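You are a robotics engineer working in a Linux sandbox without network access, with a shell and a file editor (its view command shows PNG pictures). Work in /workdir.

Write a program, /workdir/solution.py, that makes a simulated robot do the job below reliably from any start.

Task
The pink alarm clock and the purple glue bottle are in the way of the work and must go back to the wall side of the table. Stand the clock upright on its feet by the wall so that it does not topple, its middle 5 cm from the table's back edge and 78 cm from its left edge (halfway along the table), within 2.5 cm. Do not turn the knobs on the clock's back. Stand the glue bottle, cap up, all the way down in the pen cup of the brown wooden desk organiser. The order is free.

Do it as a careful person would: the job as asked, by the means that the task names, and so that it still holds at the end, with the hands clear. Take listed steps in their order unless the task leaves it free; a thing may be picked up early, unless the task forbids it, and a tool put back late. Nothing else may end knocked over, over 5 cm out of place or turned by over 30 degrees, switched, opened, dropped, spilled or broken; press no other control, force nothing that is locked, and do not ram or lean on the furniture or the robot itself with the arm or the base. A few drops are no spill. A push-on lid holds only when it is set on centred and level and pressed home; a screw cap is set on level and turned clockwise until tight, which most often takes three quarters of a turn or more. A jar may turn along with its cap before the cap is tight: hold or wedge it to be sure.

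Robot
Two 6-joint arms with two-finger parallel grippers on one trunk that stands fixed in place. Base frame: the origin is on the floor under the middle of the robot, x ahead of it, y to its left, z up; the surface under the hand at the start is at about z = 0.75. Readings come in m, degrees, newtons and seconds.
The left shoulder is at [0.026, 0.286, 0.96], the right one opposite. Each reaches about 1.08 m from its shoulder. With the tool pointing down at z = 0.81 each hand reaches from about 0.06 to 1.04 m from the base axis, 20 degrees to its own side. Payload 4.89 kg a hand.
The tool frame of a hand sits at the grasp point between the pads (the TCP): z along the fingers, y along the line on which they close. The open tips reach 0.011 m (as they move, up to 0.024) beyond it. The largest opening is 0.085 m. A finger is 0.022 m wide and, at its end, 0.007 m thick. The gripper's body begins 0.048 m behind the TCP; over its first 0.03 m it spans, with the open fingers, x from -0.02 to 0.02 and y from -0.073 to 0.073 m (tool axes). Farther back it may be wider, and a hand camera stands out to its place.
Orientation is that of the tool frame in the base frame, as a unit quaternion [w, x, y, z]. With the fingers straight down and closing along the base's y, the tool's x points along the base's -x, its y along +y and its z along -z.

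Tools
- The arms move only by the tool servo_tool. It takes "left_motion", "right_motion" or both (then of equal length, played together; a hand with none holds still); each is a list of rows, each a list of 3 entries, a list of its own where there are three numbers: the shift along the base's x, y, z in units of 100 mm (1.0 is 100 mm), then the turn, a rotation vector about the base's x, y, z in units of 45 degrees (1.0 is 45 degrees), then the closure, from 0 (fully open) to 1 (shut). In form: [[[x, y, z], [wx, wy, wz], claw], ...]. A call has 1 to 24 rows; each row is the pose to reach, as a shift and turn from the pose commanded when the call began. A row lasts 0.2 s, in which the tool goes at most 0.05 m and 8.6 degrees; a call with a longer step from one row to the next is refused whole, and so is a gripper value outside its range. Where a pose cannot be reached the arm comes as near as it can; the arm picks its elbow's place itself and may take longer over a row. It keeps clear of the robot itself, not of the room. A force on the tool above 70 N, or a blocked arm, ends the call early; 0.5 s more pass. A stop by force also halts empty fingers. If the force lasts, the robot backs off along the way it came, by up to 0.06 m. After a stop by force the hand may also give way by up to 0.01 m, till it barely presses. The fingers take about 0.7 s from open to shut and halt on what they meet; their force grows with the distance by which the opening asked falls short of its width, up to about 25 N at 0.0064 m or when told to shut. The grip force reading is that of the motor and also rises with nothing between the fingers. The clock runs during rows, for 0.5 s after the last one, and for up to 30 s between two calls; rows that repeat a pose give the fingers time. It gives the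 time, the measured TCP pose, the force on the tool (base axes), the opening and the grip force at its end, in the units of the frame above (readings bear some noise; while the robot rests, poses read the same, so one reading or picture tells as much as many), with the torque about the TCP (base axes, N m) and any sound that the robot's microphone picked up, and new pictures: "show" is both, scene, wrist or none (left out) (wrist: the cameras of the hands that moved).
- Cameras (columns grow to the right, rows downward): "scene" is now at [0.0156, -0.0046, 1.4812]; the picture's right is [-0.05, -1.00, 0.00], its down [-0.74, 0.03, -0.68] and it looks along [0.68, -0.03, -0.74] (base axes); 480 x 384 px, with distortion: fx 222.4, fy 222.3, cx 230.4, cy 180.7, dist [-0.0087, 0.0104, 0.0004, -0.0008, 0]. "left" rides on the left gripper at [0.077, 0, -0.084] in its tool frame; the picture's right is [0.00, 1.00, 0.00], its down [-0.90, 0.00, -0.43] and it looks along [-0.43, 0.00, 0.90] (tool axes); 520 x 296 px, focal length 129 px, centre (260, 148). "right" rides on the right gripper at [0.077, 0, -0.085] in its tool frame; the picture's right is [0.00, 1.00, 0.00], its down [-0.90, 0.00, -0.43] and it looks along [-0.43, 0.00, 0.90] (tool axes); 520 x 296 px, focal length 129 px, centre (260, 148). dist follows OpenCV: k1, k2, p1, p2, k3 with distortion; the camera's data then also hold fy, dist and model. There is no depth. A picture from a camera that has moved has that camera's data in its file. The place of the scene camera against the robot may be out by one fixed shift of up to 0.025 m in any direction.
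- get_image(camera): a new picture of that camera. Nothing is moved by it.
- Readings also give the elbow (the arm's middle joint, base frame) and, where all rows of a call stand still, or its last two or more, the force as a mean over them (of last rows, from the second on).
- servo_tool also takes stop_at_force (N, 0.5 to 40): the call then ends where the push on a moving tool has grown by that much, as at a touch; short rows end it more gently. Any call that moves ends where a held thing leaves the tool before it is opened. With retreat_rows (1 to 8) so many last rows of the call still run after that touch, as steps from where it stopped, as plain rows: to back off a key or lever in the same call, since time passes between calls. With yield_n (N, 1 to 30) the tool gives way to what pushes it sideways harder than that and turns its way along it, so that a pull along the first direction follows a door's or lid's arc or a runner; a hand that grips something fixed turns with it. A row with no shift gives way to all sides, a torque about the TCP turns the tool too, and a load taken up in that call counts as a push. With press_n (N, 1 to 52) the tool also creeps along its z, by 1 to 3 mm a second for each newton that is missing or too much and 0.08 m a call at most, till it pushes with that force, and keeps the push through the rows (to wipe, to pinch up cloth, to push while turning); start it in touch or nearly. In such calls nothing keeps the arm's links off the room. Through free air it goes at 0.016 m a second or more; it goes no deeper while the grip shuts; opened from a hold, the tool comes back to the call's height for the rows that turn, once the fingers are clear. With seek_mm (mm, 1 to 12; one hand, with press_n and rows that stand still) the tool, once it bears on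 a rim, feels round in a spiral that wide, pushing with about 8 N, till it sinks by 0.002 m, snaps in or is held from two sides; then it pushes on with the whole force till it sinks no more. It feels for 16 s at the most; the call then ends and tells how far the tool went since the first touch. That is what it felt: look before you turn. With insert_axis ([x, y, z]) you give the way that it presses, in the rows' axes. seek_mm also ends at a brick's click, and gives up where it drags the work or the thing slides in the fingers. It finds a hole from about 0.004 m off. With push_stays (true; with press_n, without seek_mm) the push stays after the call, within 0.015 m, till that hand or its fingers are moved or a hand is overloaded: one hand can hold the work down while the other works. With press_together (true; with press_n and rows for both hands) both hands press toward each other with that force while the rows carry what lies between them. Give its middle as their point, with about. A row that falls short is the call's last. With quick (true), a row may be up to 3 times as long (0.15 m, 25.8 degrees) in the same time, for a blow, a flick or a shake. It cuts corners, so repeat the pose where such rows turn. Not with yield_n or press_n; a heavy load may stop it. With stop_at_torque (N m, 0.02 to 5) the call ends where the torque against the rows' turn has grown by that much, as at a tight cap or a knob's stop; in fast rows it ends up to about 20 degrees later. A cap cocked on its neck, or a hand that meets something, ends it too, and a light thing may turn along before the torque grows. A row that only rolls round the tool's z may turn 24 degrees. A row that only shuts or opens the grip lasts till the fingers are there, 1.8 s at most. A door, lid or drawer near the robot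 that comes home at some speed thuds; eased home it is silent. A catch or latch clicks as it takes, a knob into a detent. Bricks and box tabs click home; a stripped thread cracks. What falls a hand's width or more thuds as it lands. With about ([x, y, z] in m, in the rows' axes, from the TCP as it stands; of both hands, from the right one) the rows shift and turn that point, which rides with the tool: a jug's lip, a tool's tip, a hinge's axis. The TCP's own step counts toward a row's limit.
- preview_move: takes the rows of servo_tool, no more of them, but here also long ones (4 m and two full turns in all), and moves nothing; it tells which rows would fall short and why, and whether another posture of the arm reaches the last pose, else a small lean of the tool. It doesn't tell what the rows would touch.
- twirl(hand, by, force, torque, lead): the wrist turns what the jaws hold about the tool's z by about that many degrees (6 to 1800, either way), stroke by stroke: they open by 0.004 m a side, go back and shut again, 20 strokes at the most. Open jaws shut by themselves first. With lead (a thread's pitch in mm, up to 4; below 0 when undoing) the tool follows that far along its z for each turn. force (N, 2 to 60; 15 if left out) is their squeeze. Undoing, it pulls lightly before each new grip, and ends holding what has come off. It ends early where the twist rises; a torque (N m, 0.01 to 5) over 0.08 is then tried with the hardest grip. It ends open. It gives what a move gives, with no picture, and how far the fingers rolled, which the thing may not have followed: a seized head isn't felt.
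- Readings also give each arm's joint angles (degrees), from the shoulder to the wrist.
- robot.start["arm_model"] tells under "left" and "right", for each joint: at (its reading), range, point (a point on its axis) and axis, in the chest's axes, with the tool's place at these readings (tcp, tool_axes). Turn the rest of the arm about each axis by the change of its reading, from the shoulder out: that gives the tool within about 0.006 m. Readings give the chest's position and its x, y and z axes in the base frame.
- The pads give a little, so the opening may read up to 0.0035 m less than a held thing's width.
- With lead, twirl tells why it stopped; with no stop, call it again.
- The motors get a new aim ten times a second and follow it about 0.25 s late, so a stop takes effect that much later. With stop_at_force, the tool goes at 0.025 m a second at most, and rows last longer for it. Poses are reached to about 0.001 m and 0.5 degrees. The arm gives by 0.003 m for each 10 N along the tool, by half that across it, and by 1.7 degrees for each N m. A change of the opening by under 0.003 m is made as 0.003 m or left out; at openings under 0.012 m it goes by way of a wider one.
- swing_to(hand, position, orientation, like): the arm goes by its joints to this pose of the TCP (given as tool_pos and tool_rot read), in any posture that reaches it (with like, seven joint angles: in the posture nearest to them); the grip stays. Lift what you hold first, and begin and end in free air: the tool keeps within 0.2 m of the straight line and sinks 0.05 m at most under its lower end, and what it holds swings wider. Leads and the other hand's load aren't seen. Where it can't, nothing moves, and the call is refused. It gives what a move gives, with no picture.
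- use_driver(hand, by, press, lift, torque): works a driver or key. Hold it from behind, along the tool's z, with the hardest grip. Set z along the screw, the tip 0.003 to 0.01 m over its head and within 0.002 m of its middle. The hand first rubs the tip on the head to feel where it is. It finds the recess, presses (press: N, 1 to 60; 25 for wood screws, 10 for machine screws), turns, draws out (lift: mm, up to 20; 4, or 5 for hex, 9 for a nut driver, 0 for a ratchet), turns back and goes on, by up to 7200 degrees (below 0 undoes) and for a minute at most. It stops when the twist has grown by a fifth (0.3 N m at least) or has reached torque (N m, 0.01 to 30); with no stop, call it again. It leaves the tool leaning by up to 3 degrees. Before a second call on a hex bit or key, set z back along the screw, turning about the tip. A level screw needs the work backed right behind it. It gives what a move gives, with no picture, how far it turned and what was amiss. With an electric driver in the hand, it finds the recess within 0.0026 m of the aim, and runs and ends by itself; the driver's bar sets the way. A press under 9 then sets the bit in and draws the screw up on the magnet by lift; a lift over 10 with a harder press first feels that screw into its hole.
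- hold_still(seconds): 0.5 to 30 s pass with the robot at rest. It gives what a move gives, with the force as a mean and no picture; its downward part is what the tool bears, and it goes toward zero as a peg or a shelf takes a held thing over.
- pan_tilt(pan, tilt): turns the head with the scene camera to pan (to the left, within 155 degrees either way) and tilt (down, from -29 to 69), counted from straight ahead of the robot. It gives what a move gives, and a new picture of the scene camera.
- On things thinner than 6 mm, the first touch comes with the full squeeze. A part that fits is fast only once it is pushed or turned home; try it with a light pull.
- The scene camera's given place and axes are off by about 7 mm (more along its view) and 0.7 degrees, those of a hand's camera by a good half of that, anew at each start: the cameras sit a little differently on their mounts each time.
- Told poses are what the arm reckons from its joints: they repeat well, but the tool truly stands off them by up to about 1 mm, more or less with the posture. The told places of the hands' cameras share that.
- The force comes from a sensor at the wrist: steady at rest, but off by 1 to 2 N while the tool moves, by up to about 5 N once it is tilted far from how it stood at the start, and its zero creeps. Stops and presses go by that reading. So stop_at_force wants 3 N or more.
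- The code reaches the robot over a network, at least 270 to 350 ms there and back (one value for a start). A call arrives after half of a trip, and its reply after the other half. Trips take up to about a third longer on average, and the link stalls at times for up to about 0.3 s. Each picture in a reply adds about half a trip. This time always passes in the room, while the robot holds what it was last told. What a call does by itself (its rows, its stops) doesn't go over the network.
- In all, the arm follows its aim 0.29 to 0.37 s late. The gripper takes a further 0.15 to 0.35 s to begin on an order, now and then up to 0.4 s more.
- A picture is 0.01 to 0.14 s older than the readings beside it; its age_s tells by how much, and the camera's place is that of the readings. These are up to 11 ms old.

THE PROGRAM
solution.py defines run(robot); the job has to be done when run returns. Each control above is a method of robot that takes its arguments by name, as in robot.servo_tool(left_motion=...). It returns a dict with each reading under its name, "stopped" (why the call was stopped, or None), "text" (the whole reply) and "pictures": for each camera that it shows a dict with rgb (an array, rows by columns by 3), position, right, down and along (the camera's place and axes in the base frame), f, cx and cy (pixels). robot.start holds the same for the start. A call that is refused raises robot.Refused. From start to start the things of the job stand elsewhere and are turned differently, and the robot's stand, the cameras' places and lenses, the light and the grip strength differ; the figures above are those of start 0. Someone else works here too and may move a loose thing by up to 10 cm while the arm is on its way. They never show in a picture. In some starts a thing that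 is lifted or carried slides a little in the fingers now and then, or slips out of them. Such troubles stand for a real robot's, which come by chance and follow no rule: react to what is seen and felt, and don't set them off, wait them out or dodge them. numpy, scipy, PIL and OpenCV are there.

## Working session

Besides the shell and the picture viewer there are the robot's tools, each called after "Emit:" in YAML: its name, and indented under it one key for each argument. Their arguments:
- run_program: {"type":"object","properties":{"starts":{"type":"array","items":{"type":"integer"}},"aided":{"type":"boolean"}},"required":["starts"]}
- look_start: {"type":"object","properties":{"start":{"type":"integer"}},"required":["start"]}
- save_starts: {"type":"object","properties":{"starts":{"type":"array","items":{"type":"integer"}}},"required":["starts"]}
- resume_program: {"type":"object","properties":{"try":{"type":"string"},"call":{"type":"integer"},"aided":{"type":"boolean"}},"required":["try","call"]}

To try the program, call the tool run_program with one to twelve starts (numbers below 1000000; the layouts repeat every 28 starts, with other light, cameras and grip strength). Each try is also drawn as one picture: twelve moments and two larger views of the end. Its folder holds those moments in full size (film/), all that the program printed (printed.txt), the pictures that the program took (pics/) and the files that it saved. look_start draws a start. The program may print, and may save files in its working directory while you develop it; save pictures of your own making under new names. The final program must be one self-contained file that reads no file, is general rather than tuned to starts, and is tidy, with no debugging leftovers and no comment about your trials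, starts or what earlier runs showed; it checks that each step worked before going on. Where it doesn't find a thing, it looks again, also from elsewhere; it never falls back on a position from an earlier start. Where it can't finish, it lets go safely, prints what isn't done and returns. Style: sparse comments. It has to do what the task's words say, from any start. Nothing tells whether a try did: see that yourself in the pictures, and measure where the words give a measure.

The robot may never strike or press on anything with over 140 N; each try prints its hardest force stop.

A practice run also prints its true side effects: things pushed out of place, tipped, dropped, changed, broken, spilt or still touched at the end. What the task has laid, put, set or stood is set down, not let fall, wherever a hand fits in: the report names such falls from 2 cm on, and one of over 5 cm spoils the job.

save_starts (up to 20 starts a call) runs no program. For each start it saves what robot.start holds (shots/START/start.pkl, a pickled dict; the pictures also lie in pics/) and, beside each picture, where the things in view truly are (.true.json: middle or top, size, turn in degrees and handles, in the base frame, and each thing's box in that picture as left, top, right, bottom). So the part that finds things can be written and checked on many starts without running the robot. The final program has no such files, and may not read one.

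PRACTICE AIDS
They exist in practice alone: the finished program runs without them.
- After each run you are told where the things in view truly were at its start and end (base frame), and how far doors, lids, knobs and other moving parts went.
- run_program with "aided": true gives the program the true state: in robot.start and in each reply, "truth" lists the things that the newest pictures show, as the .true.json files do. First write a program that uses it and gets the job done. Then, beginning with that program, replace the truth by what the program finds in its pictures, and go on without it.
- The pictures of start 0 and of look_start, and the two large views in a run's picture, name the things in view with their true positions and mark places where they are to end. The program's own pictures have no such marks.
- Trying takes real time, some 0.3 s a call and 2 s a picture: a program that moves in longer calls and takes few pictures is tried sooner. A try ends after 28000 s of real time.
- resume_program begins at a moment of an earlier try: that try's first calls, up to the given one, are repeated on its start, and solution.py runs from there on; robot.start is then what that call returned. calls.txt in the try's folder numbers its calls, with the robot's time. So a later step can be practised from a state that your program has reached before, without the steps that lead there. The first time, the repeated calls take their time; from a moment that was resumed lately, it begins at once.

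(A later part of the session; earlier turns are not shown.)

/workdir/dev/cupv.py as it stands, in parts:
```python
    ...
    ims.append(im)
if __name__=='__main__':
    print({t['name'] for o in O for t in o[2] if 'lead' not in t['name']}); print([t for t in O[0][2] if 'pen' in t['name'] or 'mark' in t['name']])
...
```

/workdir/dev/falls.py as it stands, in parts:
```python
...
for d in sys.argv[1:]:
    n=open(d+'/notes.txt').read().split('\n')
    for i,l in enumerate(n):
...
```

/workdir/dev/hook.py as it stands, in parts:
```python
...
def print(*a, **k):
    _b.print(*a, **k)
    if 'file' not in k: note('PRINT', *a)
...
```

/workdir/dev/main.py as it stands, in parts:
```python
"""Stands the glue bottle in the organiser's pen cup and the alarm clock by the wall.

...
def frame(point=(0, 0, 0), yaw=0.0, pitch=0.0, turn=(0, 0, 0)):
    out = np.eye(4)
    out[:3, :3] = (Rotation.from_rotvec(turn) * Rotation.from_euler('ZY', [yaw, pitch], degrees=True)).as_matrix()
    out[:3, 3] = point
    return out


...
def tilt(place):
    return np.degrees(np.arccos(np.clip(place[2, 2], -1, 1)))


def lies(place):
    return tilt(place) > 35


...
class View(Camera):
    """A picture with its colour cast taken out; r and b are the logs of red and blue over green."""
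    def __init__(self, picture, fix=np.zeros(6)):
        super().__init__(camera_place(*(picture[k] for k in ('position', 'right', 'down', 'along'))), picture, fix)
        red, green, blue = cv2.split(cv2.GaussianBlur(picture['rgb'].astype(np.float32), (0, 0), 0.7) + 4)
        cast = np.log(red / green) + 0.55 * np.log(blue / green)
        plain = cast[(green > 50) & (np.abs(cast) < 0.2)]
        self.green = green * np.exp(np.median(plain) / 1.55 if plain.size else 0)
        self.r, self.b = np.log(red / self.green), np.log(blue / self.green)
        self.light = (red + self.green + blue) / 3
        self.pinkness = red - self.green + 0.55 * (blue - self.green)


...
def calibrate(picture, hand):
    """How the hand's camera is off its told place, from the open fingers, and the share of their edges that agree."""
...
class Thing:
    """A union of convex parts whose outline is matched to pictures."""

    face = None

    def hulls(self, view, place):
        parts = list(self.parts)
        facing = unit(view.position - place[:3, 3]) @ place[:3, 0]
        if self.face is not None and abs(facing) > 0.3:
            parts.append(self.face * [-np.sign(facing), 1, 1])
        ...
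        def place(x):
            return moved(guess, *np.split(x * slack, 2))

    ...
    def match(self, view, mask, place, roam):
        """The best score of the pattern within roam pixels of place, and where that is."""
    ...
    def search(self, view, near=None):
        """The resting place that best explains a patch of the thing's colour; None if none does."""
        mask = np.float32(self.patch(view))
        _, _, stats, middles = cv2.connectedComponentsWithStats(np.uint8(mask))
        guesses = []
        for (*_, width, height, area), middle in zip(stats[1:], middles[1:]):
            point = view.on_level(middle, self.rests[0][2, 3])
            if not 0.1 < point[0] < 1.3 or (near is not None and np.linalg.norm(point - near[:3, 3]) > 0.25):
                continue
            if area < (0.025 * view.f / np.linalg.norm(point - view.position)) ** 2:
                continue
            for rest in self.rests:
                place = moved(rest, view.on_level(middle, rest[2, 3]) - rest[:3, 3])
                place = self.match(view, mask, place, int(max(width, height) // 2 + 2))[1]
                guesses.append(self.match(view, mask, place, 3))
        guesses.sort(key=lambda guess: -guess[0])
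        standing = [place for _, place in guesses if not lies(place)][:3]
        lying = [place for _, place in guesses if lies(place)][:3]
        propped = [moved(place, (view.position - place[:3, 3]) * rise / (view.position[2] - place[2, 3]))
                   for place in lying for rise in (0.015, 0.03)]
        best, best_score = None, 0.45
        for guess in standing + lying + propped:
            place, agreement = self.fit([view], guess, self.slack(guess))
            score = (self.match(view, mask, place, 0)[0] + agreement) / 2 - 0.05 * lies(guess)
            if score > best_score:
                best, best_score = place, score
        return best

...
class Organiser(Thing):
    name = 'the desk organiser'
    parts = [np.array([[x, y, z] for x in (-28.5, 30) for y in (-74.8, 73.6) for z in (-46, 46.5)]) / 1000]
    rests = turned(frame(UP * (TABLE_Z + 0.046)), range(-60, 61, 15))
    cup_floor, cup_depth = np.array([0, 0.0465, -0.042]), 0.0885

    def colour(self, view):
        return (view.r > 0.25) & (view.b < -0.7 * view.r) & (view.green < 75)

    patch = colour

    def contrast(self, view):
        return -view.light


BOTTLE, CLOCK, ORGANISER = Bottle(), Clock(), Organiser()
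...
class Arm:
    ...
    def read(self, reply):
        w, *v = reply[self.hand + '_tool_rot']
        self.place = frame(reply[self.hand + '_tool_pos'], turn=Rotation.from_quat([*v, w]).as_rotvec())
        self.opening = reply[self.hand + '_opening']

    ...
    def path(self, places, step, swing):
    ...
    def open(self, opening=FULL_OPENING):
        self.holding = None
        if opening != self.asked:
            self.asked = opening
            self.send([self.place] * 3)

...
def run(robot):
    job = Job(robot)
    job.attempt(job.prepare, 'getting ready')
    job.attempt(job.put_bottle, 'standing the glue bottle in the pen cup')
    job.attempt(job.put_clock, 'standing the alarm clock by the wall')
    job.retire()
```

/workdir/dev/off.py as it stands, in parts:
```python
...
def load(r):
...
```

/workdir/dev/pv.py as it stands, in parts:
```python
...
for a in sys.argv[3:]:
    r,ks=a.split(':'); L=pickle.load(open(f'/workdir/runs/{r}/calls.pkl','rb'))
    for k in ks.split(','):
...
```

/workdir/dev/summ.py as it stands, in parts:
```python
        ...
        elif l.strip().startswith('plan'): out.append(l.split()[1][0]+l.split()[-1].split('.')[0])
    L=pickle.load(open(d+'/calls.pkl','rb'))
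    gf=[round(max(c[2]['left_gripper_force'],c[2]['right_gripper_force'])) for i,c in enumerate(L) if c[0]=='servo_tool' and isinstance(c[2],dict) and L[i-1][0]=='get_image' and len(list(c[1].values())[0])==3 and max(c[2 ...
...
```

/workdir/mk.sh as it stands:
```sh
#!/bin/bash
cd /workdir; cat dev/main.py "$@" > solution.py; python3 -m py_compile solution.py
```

```bash
cd /workdir; cat > dev/t_scores.py <<'E'
import pickle,sys,numpy as np,glob,re,importlib
from multiprocessing import Pool
src=open('/workdir/dev/main.py').read()
src=src.replace("            if score > best_score:","            LOG.append((round(score,2),round(self.match(view, mask, place, 0)[0],2),round(agreement,2),bool(lies(guess))))\n            if score > best_score:")
LOG=[]
exec(src)
T={'the alarm clock':CLOCK,'the glue bottle':BOTTLE,'the desk organiser':ORGANISER}
def one(d):
    L=pickle.load(open(d+'/calls.pkl','rb'))
    N=open(d+'/notes.txt').read().split('\n')
    fix={}
    for k in (3,4):
        (n,p),=L[k][2]['pictures'].items(); fix[n]=calibrate(p,n)[0]
    out=[];k=None;prev={}
    for l in N:
        m=re.match(r'(\d+) (get_image|pan_tilt)',l)
        if m: k=int(m.group(1))
        m=re.match(r'\s+search (the \w+ \w+) (None|\[(.*?)\])',l)
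        if m:
            (n,p),=L[k][2]['pictures'].items()
            v=View(p,fix.get(n,np.zeros(6)))
            LOG.clear()
            r=T[m.group(1)].search(v,None if n=='scene' else prev.get(m.group(1)))
            if m.group(3): prev[m.group(1)]=frame([float(x) for x in m.group(3).split()])
            old=prev.get(m.group(1)) if m.group(3) else None
            out.append((max(LOG or [(0,)]),m.group(1),n=='scene',d.split('/')[-1],k,None if r is None or old is None else round(1000*np.linalg.norm((r-old)[:3,3]),1), None if r is None else np.round(r[:3,3],4)))
    return out
if __name__=='__main__':
    ds=[d for a in sys.argv[1:] for d in sorted(glob.glob('/workdir/runs/'+a+'*')) if glob.glob(d+'/calls.pkl')]
    with Pool(8) as P: R=sum(P.map(one,ds),[])
    pickle.dump(R,open('/tmp/scores.pkl','wb'))
    for name in T:
        for sc in (True,False):
            S=sorted([r for r in R if r[1]==name and r[2]==sc],key=lambda r:r[0])
            print(name,'scene' if sc else 'hand',len(S),'pct',np.percentile([r[0][0] for r in S],[5,25,50,75]))
            for r in S[:7]: print('    ',tuple(float(x) for x in r[0]),r[3:6])
            big=[r[3:6] for r in S if r[5] and r[5]>(12 if sc else 3)]
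            print('   changed',big)
E
nproc; time python3 dev/t_scores.py 039 040 042 043
```

```text
2
the alarm clock scene 95 pct [0.604 0.685 0.72  0.75 ]
     (0.46, 0.53, 0.49, 1.0) ('040_start69', 69, np.float64(0.1))
     (0.55, 0.57, 0.52, 0.0) ('043_start95', 69, np.float64(0.0))
     (0.58, 0.58, 0.58, 0.0) ('043_start95', 15, np.float64(0.0))
     (0.59, 0.58, 0.6, 0.0) ('043_start95', 59, np.float64(0.0))
     (0.59, 0.6, 0.59, 0.0) ('043_start95', 5, np.float64(0.0))
     (0.61, 0.6, 0.63, 0.0) ('043_start95', 10, np.float64(0.0))
     (0.63, 0.61, 0.66, 0.0) ('043_start95', 64, np.float64(0.0))
   changed []
the alarm clock hand 148 pct [0.4835 0.57   0.63   0.7325]
     (0.1, 0.09, 0.1, 0.0) ('042_start71', 117, None)
     (0.4, 0.51, 0.3, 0.0) ('043_start95', 67, None)
     (0.42, 0.52, 0.32, 0.0) ('043_start95', 13, None)
     (0.42, 0.55, 0.3, 0.0) ('039_start58', 52, None)
     (0.43, 0.53, 0.32, 0.0) ('039_start58', 57, None)
     (0.44, 0.52, 0.36, 0.0) ('043_start95', 62, None)
     (0.45, 0.52, 0.37, 0.0) ('043_start95', 8, None)
   changed []
the glue bottle scene 63 pct [0.752 0.85  0.86  0.88 ]
     (0.72, 0.53, 0.91, 0.0) ('043_start95', 25, np.float64(0.1))
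     (0.73, 0.59, 0.86, 0.0) ('042_start86', 15, np.float64(0.0))
     (0.74, 0.58, 0.9, 0.0) ('040_start67', 15, np.float64(0.0))
     (0.75, 0.57, 0.93, 0.0) ('040_start67', 39, np.float64(0.1))
     (0.77, 0.53, 1.0, 0.0) ('040_start70', 15, np.float64(0.0))
     (0.8, 0.61, 1.0, 0.0) ('039_start34', 15, np.float64(0.1))
     (0.82, 0.65, 1.0, 0.0) ('040_start62', 15, np.float64(0.1))
   changed []
the glue bottle hand 132 pct [0.78 0.83 0.87 0.91]
     (0.7, 0.59, 0.8, 0.0) ('043_start95', 28, np.float64(0.0))
     (0.72, 0.7, 0.75, 0.0) ('039_start34', 18, np.float64(0.1))
     (0.73, 0.47, 1.0, 0.0) ('042_start71', 21, np.float64(0.1))
     (0.75, 0.73, 0.78, 0.0) ('039_start37', 18, np.float64(0.0))
     (0.75, 0.79, 0.71, 0.0) ('043_start89', 18, np.float64(0.0))
     (0.78, 0.7, 0.85, 0.0) ('040_start70', 18, np.float64(0.0))
     (0.78, 0.77, 0.8, 0.0) ('039_start58', 18, np.float64(0.1))
   changed []
the desk organiser scene 63 pct [0.801 0.825 0.84  0.85 ]
     (0.78, 0.71, 0.85, 0.0) ('043_start94', 10, np.float64(0.1))
     (0.78, 0.73, 0.83, 0.0) ('043_start93', 10, np.float64(0.1))
     (0.79, 0.74, 0.84, 0.0) ('043_start97', 10, np.float64(0.0))
     (0.8, 0.78, 0.82, 0.0) ('043_start90', 36, np.float64(0.1))
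     (0.81, 0.74, 0.89, 0.0) ('040_start65', 10, np.float64(0.0))
     (0.81, 0.77, 0.85, 0.0) ('043_start95', 20, np.float64(0.1))
     (0.81, 0.78, 0.84, 0.0) ('042_start73', 10, np.float64(0.1))
   changed []
the desk organiser hand 118 pct [0.4685 0.79   0.815  0.85  ]
     (0.46, 0.5, 0.41, 0.0) ('039_start57', 168, np.float64(0.1))
     (0.46, 0.5, 0.42, 0.0) ('039_start57', 126, np.float64(0.0))
     (0.46, 0.5, 0.42, 0.0) ('039_start57', 210, np.float64(0.1))
     (0.46, 0.51, 0.42, 0.0) ('039_start57', 252, np.float64(0.0))
     (0.46, 0.51, 0.42, 0.0) ('039_start57', 546, np.float64(0.0))
     (0.46, 0.53, 0.39, 0.0) ('039_start57', 378, np.float64(0.1))
     (0.47, 0.51, 0.42, 0.0) ('039_start57', 420, np.float64(0.0))
   changed []
real	1m42.583s
user	2m52.139s
sys	0m6.310s
```

```bash
cd /workdir; cat > /tmp/w.py <<'E'
import pickle,sys,numpy as np,glob
sys.path.insert(0,'/workdir/dev')
from main import *
np.set_printoptions(precision=2,suppress=True,linewidth=220)
for d in ['043_start95','039_start58','043_start94','040_start68','040_start85','043_start88','042_start86','040_start65']:
    L=pickle.load(open(f'/workdir/runs/{d}/calls.pkl','rb'))
    out={}
    for k,c in enumerate(L[:100]):
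        if not isinstance(c[2],dict) or k==0: continue
        for n,p in c[2].get('pictures',{}).items():
            red, green, blue = cv2.split(cv2.GaussianBlur(p['rgb'].astype(np.float32), (0, 0), 0.7) + 4)
            cast = np.log(red / green) + 0.55 * np.log(blue / green)
            ok=(green > 50) & (np.abs(cast) < 0.2)
            w=np.log(red/blue)[ok]
            out.setdefault(n,[]).append([np.percentile(w,q) for q in (15,75,85)])
    print(d)
    for n,v in out.items():
        v=np.array(v)
        for j in range(3): print('  ',n,j,v[:14,j])
E
python3 /tmp/w.py
```

```text
043_start95
   left 0 [0.34 0.2  0.36 0.34 0.34 0.34 0.27 0.28 0.28]
   left 1 [0.41 0.53 0.52 0.56 0.59 0.62 0.43 0.41 0.44]
   left 2 [0.45 0.62 0.62 0.62 0.64 0.65 0.61 0.43 0.64]
   right 0 [0.42 0.36 0.36 0.36 0.37 0.27 0.44 0.44 0.37 0.46 0.46 0.43 0.36 0.36]
   right 1 [0.52 0.7  0.7  0.7  0.63 0.68 0.69 0.7  0.71 0.53 0.53 0.58 0.7  0.7 ]
   right 2 [0.55 0.72 0.73 0.72 0.7  0.72 0.72 0.73 0.73 0.58 0.58 0.72 0.72 0.72]
   scene 0 [0.29 0.25 0.26 0.29 0.29 0.29 0.25 0.26]
   scene 1 [0.62 0.62 0.59 0.62 0.62 0.62 0.63 0.59]
   scene 2 [0.68 0.69 0.67 0.68 0.68 0.68 0.69 0.67]
039_start58
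   left 0 [0.26 0.16 0.12 0.28 0.26 0.26 0.26 0.19 0.18 0.26]
   left 1 [0.33 0.52 0.44 0.43 0.45 0.5  0.52 0.33 0.33 0.36]
   left 2 [0.35 0.55 0.53 0.53 0.52 0.55 0.55 0.34 0.37 0.51]
   right 0 [0.37 0.29 0.28 0.38 0.37 0.36 0.4  0.36 0.29 0.29 0.29]
   right 1 [0.45 0.64 0.55 0.63 0.65 0.65 0.45 0.52 0.64 0.64 0.64]
   right 2 [0.47 0.66 0.63 0.66 0.67 0.67 0.49 0.65 0.66 0.66 0.66]
   scene 0 [0.19 0.19 0.19 0.19 0.17 0.18]
   scene 1 [0.48 0.48 0.48 0.48 0.5  0.45]
   scene 2 [0.58 0.58 0.58 0.58 0.59 0.57]
043_start94
   left 0 [0.25 0.16 0.1  0.25 0.24 0.24 0.25 0.17 0.18 0.17]
   left 1 [0.32 0.52 0.4  0.39 0.4  0.48 0.5  0.34 0.32 0.38]
   left 2 [0.34 0.54 0.5  0.49 0.49 0.52 0.54 0.51 0.34 0.53]
   right 0 [0.27 0.17 0.17 0.28 0.29 0.29 0.29 0.3  0.27 0.17]
   right 1 [0.36 0.54 0.44 0.53 0.54 0.54 0.36 0.36 0.4  0.53]
   right 2 [0.38 0.56 0.52 0.55 0.55 0.56 0.39 0.4  0.54 0.56]
   scene 0 [-0.09 -0.09 -0.09 -0.09]
   scene 1 [0.18 0.18 0.18 0.18]
   scene 2 [0.3 0.3 0.3 0.3]
040_start68
   left 0 [ 0.12  0.1  -0.    0.13  0.11  0.12  0.12  0.05  0.06  0.05]
   left 1 [0.17 0.37 0.28 0.26 0.27 0.35 0.39 0.23 0.16 0.25]
   left 2 [0.2  0.39 0.37 0.37 0.35 0.4  0.42 0.39 0.29 0.39]
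   right 0 [0.19 0.11 0.1  0.15 0.16 0.16 0.2  0.2  0.2  0.1 ]
   right 1 [0.26 0.44 0.36 0.36 0.41 0.42 0.27 0.27 0.3  0.44]
   right 2 [0.29 0.46 0.44 0.44 0.45 0.45 0.31 0.31 0.46 0.46]
   scene 0 [-0.05 -0.05 -0.05 -0.05]
   scene 1 [0.27 0.26 0.26 0.27]
   scene 2 [0.35 0.35 0.35 0.35]
040_start85
   left 0 [0.25 0.12 0.27]
   left 1 [0.33 0.47 0.46]
   left 2 [0.39 0.53 0.54]
   right 0 [0.34 0.26 0.24 0.22 0.35 0.35 0.33 0.24 0.22 0.35 0.35 0.35 0.36 0.36]
   right 1 [0.44 0.62 0.57 0.59 0.57 0.61 0.62 0.56 0.59 0.58 0.61 0.61 0.42 0.41]
   right 2 [0.47 0.64 0.63 0.63 0.63 0.63 0.64 0.63 0.63 0.63 0.63 0.63 0.45 0.44]
   scene 0 [0.1 0.1 0.1 0.1 0.1 0.1]
   scene 1 [0.41 0.41 0.41 0.41 0.41 0.41]
   scene 2 [0.51 0.51 0.51 0.51 0.51 0.51]
043_start88
   left 0 [ 0.11  0.03 -0.04  0.11  0.1   0.11  0.11  0.02  0.03  0.02]
   left 1 [0.17 0.36 0.27 0.25 0.26 0.34 0.36 0.18 0.17 0.19]
   left 2 [0.19 0.38 0.36 0.35 0.34 0.38 0.39 0.33 0.18 0.35]
   right 0 [0.18 0.09 0.08 0.19 0.19 0.2  0.2  0.2  0.16 0.09]
   right 1 [0.25 0.44 0.33 0.43 0.44 0.44 0.26 0.25 0.29 0.43]
   right 2 [0.27 0.45 0.42 0.45 0.45 0.45 0.29 0.3  0.44 0.45]
   scene 0 [0.11 0.1  0.1  0.1 ]
   scene 1 [0.39 0.39 0.39 0.39]
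   scene 2 [0.45 0.45 0.45 0.45]
042_start86
   left 0 [0.28 0.13 0.13 0.28 0.26 0.25 0.27 0.27 0.21 0.23 0.2 ]
   left 1 [0.35 0.54 0.43 0.43 0.44 0.4  0.51 0.54 0.38 0.34 0.39]
   left 2 [0.38 0.57 0.53 0.55 0.55 0.5  0.56 0.58 0.56 0.42 0.57]
   right 0 [0.3  0.2  0.22 0.25 0.19 0.24 0.24 0.33 0.33 0.29 0.19]
   right 1 [0.4  0.57 0.49 0.56 0.55 0.57 0.58 0.4  0.4  0.44 0.57]
   right 2 [0.42 0.6  0.57 0.59 0.58 0.59 0.59 0.44 0.44 0.58 0.59]
   scene 0 [0.2 0.2 0.2 0.2]
   scene 1 [0.55 0.55 0.55 0.55]
   scene 2 [0.63 0.63 0.63 0.63]
040_start65
   left 0 [0.2  0.11 0.05 0.21 0.2  0.2  0.2  0.12 0.14 0.12]
   left 1 [0.27 0.47 0.38 0.35 0.36 0.44 0.46 0.29 0.27 0.32]
   left 2 [0.3  0.49 0.46 0.46 0.45 0.48 0.5  0.45 0.29 0.48]
   right 0 [0.21 0.12 0.11 0.22 0.22 0.22 0.23 0.24 0.2  0.12]
   right 1 [0.29 0.47 0.37 0.47 0.47 0.48 0.3  0.29 0.32 0.47]
   right 2 [0.31 0.49 0.46 0.49 0.48 0.49 0.33 0.33 0.47 0.49]
   scene 0 [-0.09 -0.09 -0.09 -0.09]
   scene 1 [0.24 0.24 0.24 0.24]
   scene 2 [0.33 0.33 0.33 0.33]
```

```bash
cd /workdir; cp dev/main.py dev/main_043.py; cat > dev/t_cast.py <<'E'
import pickle,sys,numpy as np,glob,re
from multiprocessing import Pool
src=open(sys.argv[1]).read()
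src=src.replace("            if score > best_score:","            LOG.append((round(score,2),round(self.match(view, mask, place, 0)[0],2),round(agreement,2),bool(lies(guess)),place[:3,3]))\n            if score > best_score:")
LOG=[]
exec(src)
T={'the alarm clock':CLOCK,'the glue bottle':BOTTLE,'the desk organiser':ORGANISER}
def cast(p,w):
    q=dict(p); g=np.exp(np.array([0.355*w,0,-0.645*w]))
    q['rgb']=np.uint8(np.clip(p['rgb']*g,0,255)); return q
def one(a):
    d,w=a
    L=pickle.load(open(d+'/calls.pkl','rb'))
    N=open(d+'/notes.txt').read().split('\n')
    fix={}
    for k in (3,4):
        (n,p),=L[k][2]['pictures'].items(); fix[n]=calibrate(p,n)[0]
    out=[];k=None;prev={}
    for l in N:
        m=re.match(r'(\d+) (get_image|pan_tilt)',l)
        if m: k=int(m.group(1))
        m=re.match(r'\s+search (the \w+ \w+) (None|\[(.*?)\])',l)
        if m and k<130:
            (n,p),=L[k][2]['pictures'].items()
            v=View(cast(p,w),fix.get(n,np.zeros(6)))
            LOG.clear()
            r=T[m.group(1)].search(v,None if n=='scene' else prev.get(m.group(1)))
            if m.group(3): prev[m.group(1)]=frame([float(x) for x in m.group(3).split()])
            old=prev.get(m.group(1))
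            near=[x[:4] for x in LOG if np.linalg.norm(x[4]-old[:3,3])<0.06]
            far=[x[0] for x in LOG if np.linalg.norm(x[4]-old[:3,3])>=0.06]
            out.append((max(near or [(0,)]),m.group(1),n=='scene',d.split('/')[-1],k,None if r is None else round(1000*float(np.linalg.norm((r-old)[:3,3])),1),max(far or [0])))
    return out
if __name__=='__main__':
    jobs=[('/workdir/runs/'+a.split(':')[0],float(a.split(':')[1])) for a in sys.argv[2:]]
    with Pool(2) as P: R=P.map(one,jobs)
    for j,r in zip(jobs,R):
        print(j[0].split('/')[-1],j[1])
        for name in T:
            print('   ',name[4:9],' '.join('%s%d:%.2f/%s%s'%('s' if x[2] else 'h',x[4],x[0][0],x[5],'(far %.2f)'%x[6] if x[6]>0.15 else '') for x in r if x[1]==name))
E
time python3 dev/t_cast.py dev/main.py 043_start95:0 043_start95:0.1 039_start58:0.15 043_start94:0 043_start94:-0.1 040_start68:-0.1 043_start88:-0.1 040_start69:0 040_start69:0.15
```

```text
043_start95 0.0
    alarm s5:0.59/0.0(far 0.32) h8:0.45/None s10:0.61/0.0(far 0.32) h13:0.42/None s15:0.58/0.0(far 0.33) h18:0.49/0.1 s59:0.59/0.0(far 0.30) h62:0.44/None s64:0.63/0.0(far 0.32) h67:0.40/None s69:0.55/0.0(far 0.34) h72:0.49/0.0 h76:0.70/0.1(far 0.34)
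    glue  s25:0.72/0.1(far 0.41) h28:0.70/0.0(far 0.27) h31:0.89/0.1(far 0.58)
    desk  s20:0.81/0.1 h23:0.80/0.0 h41:0.73/0.1
043_start95 0.1
    alarm s5:0.44/None(far 0.29) h8:0.38/None s10:0.45/0.9(far 0.28) h13:0.35/None s15:0.44/None(far 0.27) h18:0.43/None s59:0.43/None(far 0.27) h62:0.34/None s64:0.50/0.7(far 0.29) h67:0.35/None s69:0.44/None(far 0.28) h72:0.37/None h76:0.64/0.2(far 0.35)
    glue  s25:0.68/0.1(far 0.29) h28:0.66/0.0(far 0.23) h31:0.85/0.1(far 0.58)
    desk  s20:0.79/0.1 h23:0.79/0.0 h41:0.72/0.0
039_start58 0.15
    alarm s5:0.47/2.0(far 0.28) h8:0.35/None s49:0.47/0.4(far 0.30) h52:0.39/None s54:0.51/0.6(far 0.29) h57:0.35/None s59:0.46/1.9(far 0.30) h62:0.35/None h66:0.65/0.2(far 0.35)
    glue  s15:0.79/0.4(far 0.43) h18:0.75/0.1(far 0.24) h22:0.87/0.3(far 0.51)
    desk  s10:0.83/0.4 h13:0.00/None h32:0.00/None(far 0.23)
043_start94 0.0
    alarm s5:0.70/0.0(far 0.31) h8:0.62/0.0 s50:0.72/0.0(far 0.32) h53:0.60/0.1 h57:0.73/0.0(far 0.36)
    glue  s15:0.89/0.1(far 0.71) h18:0.80/0.1(far 0.28) h22:0.89/0.0(far 0.54)
    desk  s10:0.78/0.1 h13:0.83/0.0 h32:0.79/0.0
043_start94 -0.1
    alarm s5:0.67/0.0(far 0.30) h8:0.66/0.0 s50:0.68/0.1(far 0.31) h53:0.64/0.0 h57:0.76/0.0(far 0.37)
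    glue  s15:0.89/0.0(far 0.69) h18:0.82/0.1(far 0.28) h22:0.91/0.0(far 0.56)
    desk  s10:0.76/0.6 h13:0.83/0.0 h32:0.80/0.0
040_start68 -0.1
    alarm s5:0.68/0.4(far 0.28) h8:0.56/0.4 s50:0.68/0.4(far 0.29) h53:0.56/0.2 h57:0.78/0.0(far 0.38)
    glue  s15:0.91/0.2(far 0.74) h18:0.84/0.1(far 0.28) h22:0.91/0.1(far 0.56)
    desk  s10:0.78/0.2 h13:0.82/0.0 h32:0.78/0.0
043_start88 -0.1
    alarm s5:0.78/0.1(far 0.32) h8:0.57/0.5 s50:0.79/0.1(far 0.30) h53:0.57/3.6 h57:0.80/0.1(far 0.36)
    glue  s15:0.90/0.2(far 0.76) h18:0.75/0.1(far 0.37) h22:0.91/0.1(far 0.57)
    desk  s10:0.81/0.5 h13:0.83/0.0 h32:0.78/0.1
040_start69 0.0
    alarm s5:0.67/0.0(far 0.35) h8:0.53/0.1 s50:0.66/0.0(far 0.33) h53:0.53/0.0 h57:0.71/0.0(far 0.35) s69:0.46/0.1 h72:0.67/0.1 h76:0.76/0.1 h79:0.80/0.1
    glue  s15:0.84/0.1(far 0.65) h18:0.86/0.0(far 0.31) h22:0.83/0.0(far 0.54)
    desk  s10:0.84/0.0 h13:0.85/0.1 h32:0.77/0.1
040_start69 0.15
    alarm s5:0.46/1.1(far 0.33) h8:0.42/None s50:0.46/0.9(far 0.32) h53:0.41/None h57:0.62/0.1(far 0.38) s69:0.33/None h72:0.51/2.7 h76:0.00/None h79:0.64/0.2
    glue  s15:0.72/1.4(far 0.33) h18:0.76/0.1(far 0.26) h22:0.77/0.1(far 0.52)
    desk  s10:0.83/0.2 h13:0.00/None(far 0.16) h32:0.40/None
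real	0m20.092s
user	0m33.143s
sys	0m1.136s
```

```bash
cd /workdir; python3 - <<'E'
p='dev/main.py'
s=open(p).read()
old="""        plain = cast[(green > 50) & (np.abs(cast) < 0.2)]
        self.green = green * np.exp(np.median(plain) / 1.55 if plain.size else 0)
        self.r, self.b = np.log(red / self.green), np.log(blue / self.green)
        self.light = (red + self.green + blue) / 3
        self.pinkness = red - self.green + 0.55 * (blue - self.green)
"""
new="""        plain = (green > 50) & (np.abs(cast) < 0.2)
        if plain.any():
            yellowing = np.clip(np.percentile(np.log(red / blue)[plain], 88) - 0.48, 0, 0.35)
            red, green, blue = (red * np.exp(-0.355 * yellowing), green * np.exp(np.median(cast[plain]) / 1.55),
                                blue * np.exp(0.645 * yellowing))
        self.r, self.green, self.b = np.log(red / green), green, np.log(blue / green)
        self.light = (red + green + blue) / 3
        self.pinkness = red - green + 0.55 * (blue - green)
"""
assert old in s
s=s.replace(old,new)
open(p,'w').write(s)
E
time python3 dev/t_cast.py dev/main.py 043_start95:0 043_start95:0.1 039_start58:0.15 043_start94:0 040_start69:0 040_start69:0.15
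```

```text
043_start95 0.0
    alarm s5:0.74/0.4(far 0.32) h8:0.64/6.3 s10:0.77/0.5(far 0.32) h13:0.64/8.2 s15:0.73/0.2(far 0.32) h18:0.63/4.3 s59:0.76/0.7(far 0.31) h62:0.59/6.1 s64:0.78/0.2(far 0.32) h67:0.72/8.8 s69:0.73/0.2(far 0.34) h72:0.61/4.8 h76:0.76/0.1(far 0.36)
    glue  s25:0.83/0.3(far 0.68) h28:0.81/0.1(far 0.32) h31:0.95/0.1(far 0.60)
    desk  s20:0.84/0.2 h23:0.81/0.0 h41:0.81/0.0
043_start95 0.1
    alarm s5:0.74/0.2(far 0.32) h8:0.63/6.2 s10:0.77/0.5(far 0.32) h13:0.64/8.2 s15:0.73/0.5(far 0.31) h18:0.63/4.3 s59:0.76/0.7(far 0.31) h62:0.61/6.1 s64:0.79/0.2(far 0.32) h67:0.72/8.9 s69:0.72/0.2(far 0.34) h72:0.61/4.9 h76:0.77/0.1(far 0.37)
    glue  s25:0.84/0.3(far 0.68) h28:0.81/0.1(far 0.33) h31:0.95/0.1(far 0.60)
    desk  s20:0.84/0.1 h23:0.82/0.0 h41:0.81/0.0
039_start58 0.15
    alarm s5:0.74/0.5(far 0.30) h8:0.56/0.4 s49:0.73/0.9(far 0.31) h52:0.56/15.5 s54:0.81/0.2(far 0.32) h57:0.56/19.1 s59:0.74/2.3(far 0.33) h62:0.61/0.2 h66:0.75/0.1(far 0.36)
    glue  s15:0.93/0.1(far 0.41) h18:0.79/0.1(far 0.28) h22:0.96/0.1(far 0.51)
    desk  s10:0.87/0.3 h13:0.80/0.2 h32:0.80/0.0
043_start94 0.0
    alarm s5:0.70/0.0(far 0.31) h8:0.66/0.0 s50:0.72/0.0(far 0.32) h53:0.63/0.0 h57:0.75/0.0(far 0.37)
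    glue  s15:0.89/0.1(far 0.71) h18:0.82/0.2(far 0.28) h22:0.90/0.0(far 0.57)
    desk  s10:0.78/0.1 h13:0.83/0.1 h32:0.79/0.0
040_start69 0.0
    alarm s5:0.68/0.1(far 0.34) h8:0.59/0.6 s50:0.68/0.1(far 0.33) h53:0.58/0.3 h57:0.74/0.1(far 0.36) s69:0.46/1.2 h72:0.74/8.8 h76:0.82/0.1 h79:0.84/0.1
    glue  s15:0.85/0.0(far 0.51) h18:0.88/0.0(far 0.31) h22:0.85/0.0(far 0.52)
    desk  s10:0.83/0.0 h13:0.85/0.1 h32:0.77/0.1
040_start69 0.15
    alarm s5:0.68/0.1(far 0.34) h8:0.58/0.8 s50:0.69/0.1(far 0.34) h53:0.60/0.3 h57:0.74/0.0(far 0.35) s69:0.46/17.8 h72:0.73/8.8 h76:0.81/0.0 h79:0.84/0.1
    glue  s15:0.85/0.1(far 0.52) h18:0.88/0.1(far 0.31) h22:0.85/0.1(far 0.53)
    desk  s10:0.82/0.0 h13:0.85/0.1 h32:0.78/0.1
real	0m14.640s
user	0m25.235s
sys	0m0.935s
```

```bash
cd /workdir; cat > dev/t_replay.py <<'E'
import pickle,sys,numpy as np,glob,re,inspect
from multiprocessing import Pool
exec(open(sys.argv[1]).read())
class End(BaseException): pass
class Ref(Exception): pass
def cast(p,w):
    q=dict(p); g=np.exp(np.array([0.355*w,0,-0.645*w]))
    q['rgb']=np.uint8(np.clip(p['rgb']*g,0,255)); return q
class R:
    Refused=Ref
    def __init__(s,L,w): s.L,s.k,s.start,s.w,s.dev=L,0,L[0][2],w,[]
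    def __getattr__(s,name):
        def call(**k):
            s.k+=1
            if s.k>=len(s.L) or s.L[s.k][0]!=name or (name=='servo_tool' and set(k)!=set(s.L[s.k][1])): raise End(f'diverged at {s.k}/{len(s.L)} {name} vs {s.L[s.k][0] if s.k<len(s.L) else None}')
            _,k0,r=s.L[s.k]
            if isinstance(r,str): raise Ref(r)
            if name=='servo_tool':
                m=[x for x in k if 'motion' in x][0]
                s.dev.append((round(100*float(np.linalg.norm(np.array(k[m][-1][0])-k0[m][-1][0])),1),s.k))
            r=dict(r); r['pictures']={n:cast(p,s.w) for n,p in r.get('pictures',{}).items()}
            return r
        return call
C={}
_c=Thing.cover
def cover(self,*a,**k):
    v=_c(self,*a,**k); C.setdefault(self.name[4:6]+'.'+inspect.stack(0)[1].function[:4],[]).append(round(float(v),2)); return v
Thing.cover=cover
_te=table_edge
def table_edge(*a):
    v=_te(*a); C.setdefault('e%d'%a[1],[]).append(v and round(float(v),4)); return v
_f=Thing.fit
def fit(self,*a):
    r=_f(self,*a)
    if inspect.stack(0)[1].function=='stands': C.setdefault('stands',[]).append((round(float(r[1]),2),round(float(tilt(r[0])),1)))
    return r
Thing.fit=fit
_ap=apart
def apart(a,b):
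    return 0 if inspect.stack(0)[1].function=='go' else _ap(a,b)
_print=print
def print(*a): C.setdefault('P',[]).append(a[0].split(': ')[-1][:20])
def one(a):
    d,w=a; C.clear()
    r=R(pickle.load(open(d+'/calls.pkl','rb')),w); e=''
    try: run(r)
    except End as x: e=str(x)
    return f"{d.split('/')[-1]} {w} {e} dev {sorted(r.dev)[-2:]} "+' '.join(f'{k}={v if k in ("P","stands","gl.seat","e0","e1") else min(v)}' for k,v in C.items())
if __name__=='__main__':
    jobs=[(d,float(a.split(':')[1])) for a in sys.argv[2:] for d in sorted(glob.glob('/workdir/runs/'+a.split(':')[0]+'*'))]
    with Pool(2) as P:
        for l in P.imap(one,jobs): _print(l,flush=True)
E
time python3 dev/t_replay.py dev/main.py 043:0 040:0
```

```text
043_start88 0.0  dev [(0.0, 75), (0.0, 76)] gl.seat=[0.16, 1.0] gl.conf=0.98 gl.see_=0.96 de.conf=0.9 e1=[0.8986] e0=[0.9973] al.conf=0.92 al.see_=0.94 stands=[(0.75, 0.4)]
043_start89 0.0  dev [(0.0, 101), (0.1, 21)] gl.seat=[0.12, 0.15, 1.0] gl.conf=0.94 P=['it slipped out of th'] gl.see_=0.95 de.conf=0.92 e1=[0.8999] e0=[0.9948] al.conf=0.92 al.see_=0.94 stands=[(0.86, 0.5)]
043_start90 0.0 diverged at 29/104 servo_tool vs get_image dev [(2.9, 25), (7.7, 27)] gl.seat=[0.17] gl.conf=1.0 P=['something is in the ']
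043_start91 0.0  dev [(0.1, 55), (0.3, 30)] gl.seat=[0.2, 1.0] gl.conf=0.98 gl.see_=0.96 de.conf=0.94 e1=[0.9502] e0=[0.9985] al.conf=0.9 al.see_=0.96 stands=[(0.86, 0.8)]
043_start92 0.0  dev [(0.3, 66), (1.2, 7)] gl.seat=[0.12, 1.0] gl.conf=0.98 gl.see_=0.96 de.conf=0.93 e1=[0.7036] e0=[0.9954] al.conf=0.92 al.see_=0.96 stands=[(0.82, 0.3)]
043_start93 0.0  dev [(0.1, 71), (0.2, 67)] gl.seat=[0.13, 1.0] gl.conf=0.91 gl.see_=0.89 de.conf=0.93 e1=[0.8985] e0=[0.9961] al.conf=0.91 al.see_=0.95 stands=[(0.81, 0.3)]
043_start94 0.0  dev [(0.2, 26), (0.4, 21)] gl.seat=[0.17, 1.0] gl.conf=0.98 gl.see_=0.97 de.conf=0.95 e1=[0.9001] e0=[0.9963] al.conf=0.92 al.see_=0.96 stands=[(0.79, 0.4)]
043_start95 0.0 diverged at 19/96 preview_move vs servo_tool dev [(212.5, 17), (365.6, 12)] gl.seat=[0.0]
043_start96 0.0  dev [(0.0, 75), (0.0, 76)] gl.seat=[0.13, 1.0] gl.conf=0.97 gl.see_=0.97 de.conf=0.92 e1=[0.8986] e0=[0.9958] al.conf=0.9 al.see_=0.94 stands=[(0.91, 0.6)]
043_start97 0.0  dev [(0.0, 75), (0.0, 76)] gl.seat=[0.11, 1.0] gl.conf=0.93 gl.see_=0.93 de.conf=0.95 e1=[0.9503] e0=[0.9957] al.conf=0.92 al.see_=0.95 stands=[(0.89, 0.6)]
043_start98 0.0  dev [(0.0, 75), (0.2, 66)] gl.seat=[0.15, 1.0] gl.conf=0.87 gl.see_=0.91 de.conf=0.93 e1=[0.8993] e0=[0.9973] al.conf=0.89 al.see_=0.93 stands=[(0.87, 0.7)]
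043_start99 0.0  dev [(0.1, 73), (0.1, 74)] gl.seat=[0.08, 1.0] gl.conf=0.98 gl.see_=0.95 de.conf=0.92 e1=[0.9002] e0=[0.9957] al.conf=0.92 al.see_=0.95 stands=[(0.84, 1.0)]
040_start57 0.0 diverged at 38/87 servo_tool vs get_image dev [(2.2, 37), (6.9, 36)] gl.seat=[0.1] gl.conf=1.0 P=['something is in the ']
040_start61 0.0  dev [(0.1, 70), (0.1, 71)] gl.seat=[0.17, 1.0] gl.conf=1.0 gl.see_=0.99 de.conf=0.89 e1=[0.8998] e0=[0.9973] al.conf=0.91 al.see_=0.94 stands=[(0.9, 1.0)]
040_start62 0.0  dev [(0.1, 72), (0.9, 57)] gl.seat=[0.17, 1.0] gl.conf=0.91 gl.see_=0.93 de.conf=0.89 e1=[0.8989] e0=[0.9945] al.conf=0.9 al.see_=0.95 stands=[(0.8, 0.4)]
040_start63 0.0  dev [(0.1, 55), (0.7, 74)] gl.seat=[0.11, 1.0] gl.conf=0.91 gl.see_=0.98 de.conf=0.94 e1=[0.9501] e0=[0.9956] al.conf=0.91 P=['it slipped out of th'] al.see_=0.95 stands=[(0.88, 0.2)]
040_start64 0.0 diverged at 27/76 servo_tool vs get_image dev [(1.6, 26), (4.7, 25)] gl.seat=[0.1] gl.conf=1.0 P=['something is in the ']
040_start65 0.0  dev [(0.0, 76), (1.3, 56)] gl.seat=[0.1, 1.0] gl.conf=0.97 gl.see_=0.97 de.conf=0.95 e1=[0.8989] e0=[0.9958] al.conf=0.92 al.see_=0.94 stands=[(0.88, 0.3)]
040_start66 0.0  dev [(0.0, 75), (0.0, 76)] gl.seat=[0.1, 1.0] gl.conf=0.99 gl.see_=0.97 de.conf=0.92 e1=[0.8974] e0=[0.9932] al.conf=0.92 al.see_=0.94 stands=[(0.89, 0.5)]
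040_start67 0.0  dev [(0.1, 79), (0.8, 75)] gl.seat=[0.13, 0.17, 1.0] gl.conf=0.97 P=['it slipped out of th'] gl.see_=0.92 de.conf=0.9 e1=[0.8986] e0=[0.9947] al.conf=0.92 al.see_=0.93 stands=[(0.88, 0.8)]
040_start68 0.0  dev [(0.0, 75), (0.0, 76)] gl.seat=[0.1, 1.0] gl.conf=0.99 gl.see_=0.92 de.conf=0.92 e1=[0.8988] e0=[0.9958] al.conf=0.93 al.see_=0.95 stands=[(0.77, 0.2)]
040_start69 0.0 diverged at 77/99 servo_tool vs preview_move dev [(0.9, 71), (23.9, 75)] gl.seat=[0.13, 1.0] gl.conf=0.93 gl.see_=0.96 de.conf=0.95 e1=[0.9485] e0=[0.9949] al.conf=0.88 P=['it slipped out of th']
040_start70 0.0  dev [(0.7, 29), (2.1, 25)] gl.seat=[0.08, 1.0] gl.conf=0.92 gl.see_=0.93 de.conf=0.91 e1=[0.9007] e0=[0.995] al.conf=0.9 al.see_=0.94 stands=[(0.81, 0.2)]
040_start85 0.0  dev [(2.1, 36), (3.1, 69)] gl.seat=[0.05, 0.09, 1.0] gl.conf=0.99 P=['it slipped out of th'] gl.see_=0.98 de.conf=0.91 e1=[0.8998] e0=[1.0448] al.conf=0.9 al.see_=0.95 stands=[(0.75, 0.4)]
real	1m20.983s
user	2m2.198s
sys	0m3.324s
```

```bash
cd /workdir; python3 dev/t_replay.py dev/main.py 043_start9[2-4]:0.2 043_start9[6-8]:-0.1 040_start6[5-8]:0.2 040_start6[58]:-0.1; ./mk.sh dev/hook.py
```

```text
043_start92 0.2  dev [(0.4, 32), (1.1, 7)] gl.seat=[0.12, 1.0] gl.conf=0.97 gl.see_=0.95 de.conf=0.94 e1=[0.7037] e0=[0.9954] al.conf=0.92 al.see_=0.92 stands=[(0.82, 0.3)]
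043_start93 0.2  dev [(2.2, 56), (4.3, 35)] gl.seat=[0.13, 1.0] gl.conf=0.91 gl.see_=0.88 de.conf=0.95 e1=[0.8977] e0=[0.9961] al.conf=0.91 al.see_=0.95 stands=[(0.81, 0.4)]
043_start94 0.2  dev [(0.4, 33), (0.5, 52)] gl.seat=[0.17, 1.0] gl.conf=0.98 gl.see_=0.96 de.conf=0.94 e1=[0.9001] e0=[0.9964] al.conf=0.92 al.see_=0.95 stands=[(0.79, 0.4)]
043_start96 -0.1  dev [(1.6, 47), (1.6, 65)] gl.seat=[0.11, 1.0] gl.conf=0.97 gl.see_=0.97 de.conf=0.88 e1=[0.897] e0=[0.9958] al.conf=0.9 al.see_=0.93 stands=[(0.91, 0.5)]
043_start97 -0.1  dev [(1.2, 35), (1.2, 36)] gl.seat=[0.11, 1.0] gl.conf=0.93 gl.see_=0.91 de.conf=0.95 e1=[0.9502] e0=[0.9959] al.conf=0.92 al.see_=0.94 stands=[(0.89, 0.6)]
043_start98 -0.1  dev [(1.0, 69), (1.0, 70)] gl.seat=[0.15, 1.0] gl.conf=0.85 gl.see_=0.91 de.conf=0.91 e1=[0.8983] e0=[0.9974] al.conf=0.89 al.see_=0.92 stands=[(0.87, 0.7)]
040_start65 0.2  dev [(0.5, 33), (1.3, 56)] gl.seat=[0.1, 1.0] gl.conf=0.97 gl.see_=0.96 de.conf=0.96 e1=[0.8989] e0=[0.9958] al.conf=0.92 al.see_=0.94 stands=[(0.88, 0.3)]
040_start66 0.2  dev [(1.4, 56), (1.7, 26)] gl.seat=[0.06, 1.0] gl.conf=0.99 gl.see_=0.95 de.conf=0.95 e1=[0.8977] e0=[0.9931] al.conf=0.92 al.see_=0.94 stands=[(0.89, 0.5)]
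040_start67 0.2  dev [(1.6, 47), (2.3, 25)] gl.seat=[0.13, 0.17, 1.0] gl.conf=0.97 P=['it slipped out of th'] gl.see_=0.9 de.conf=0.89 e1=[0.8986] e0=[0.9946] al.conf=0.92 al.see_=0.92 stands=[(0.87, 0.8)]
040_start68 0.2 diverged at 28/77 servo_tool vs get_image dev [(36.8, 26), (37.3, 24)] gl.seat=[0.05] gl.conf=1.0 P=['something is in the ']
040_start65 -0.1  dev [(1.1, 70), (1.1, 71)] gl.seat=[0.09, 1.0] gl.conf=0.97 gl.see_=0.96 de.conf=0.94 e1=[0.8978] e0=[0.9958] al.conf=0.91 al.see_=0.93 stands=[(0.88, 0.3)]
040_start68 -0.1  dev [(2.1, 70), (2.1, 71)] gl.seat=[0.05, 1.0] gl.conf=0.99 gl.see_=0.92 de.conf=0.89 e1=[0.897] e0=[0.9948] al.conf=0.92 al.see_=0.93 stands=[(0.76, 0.2)]
```

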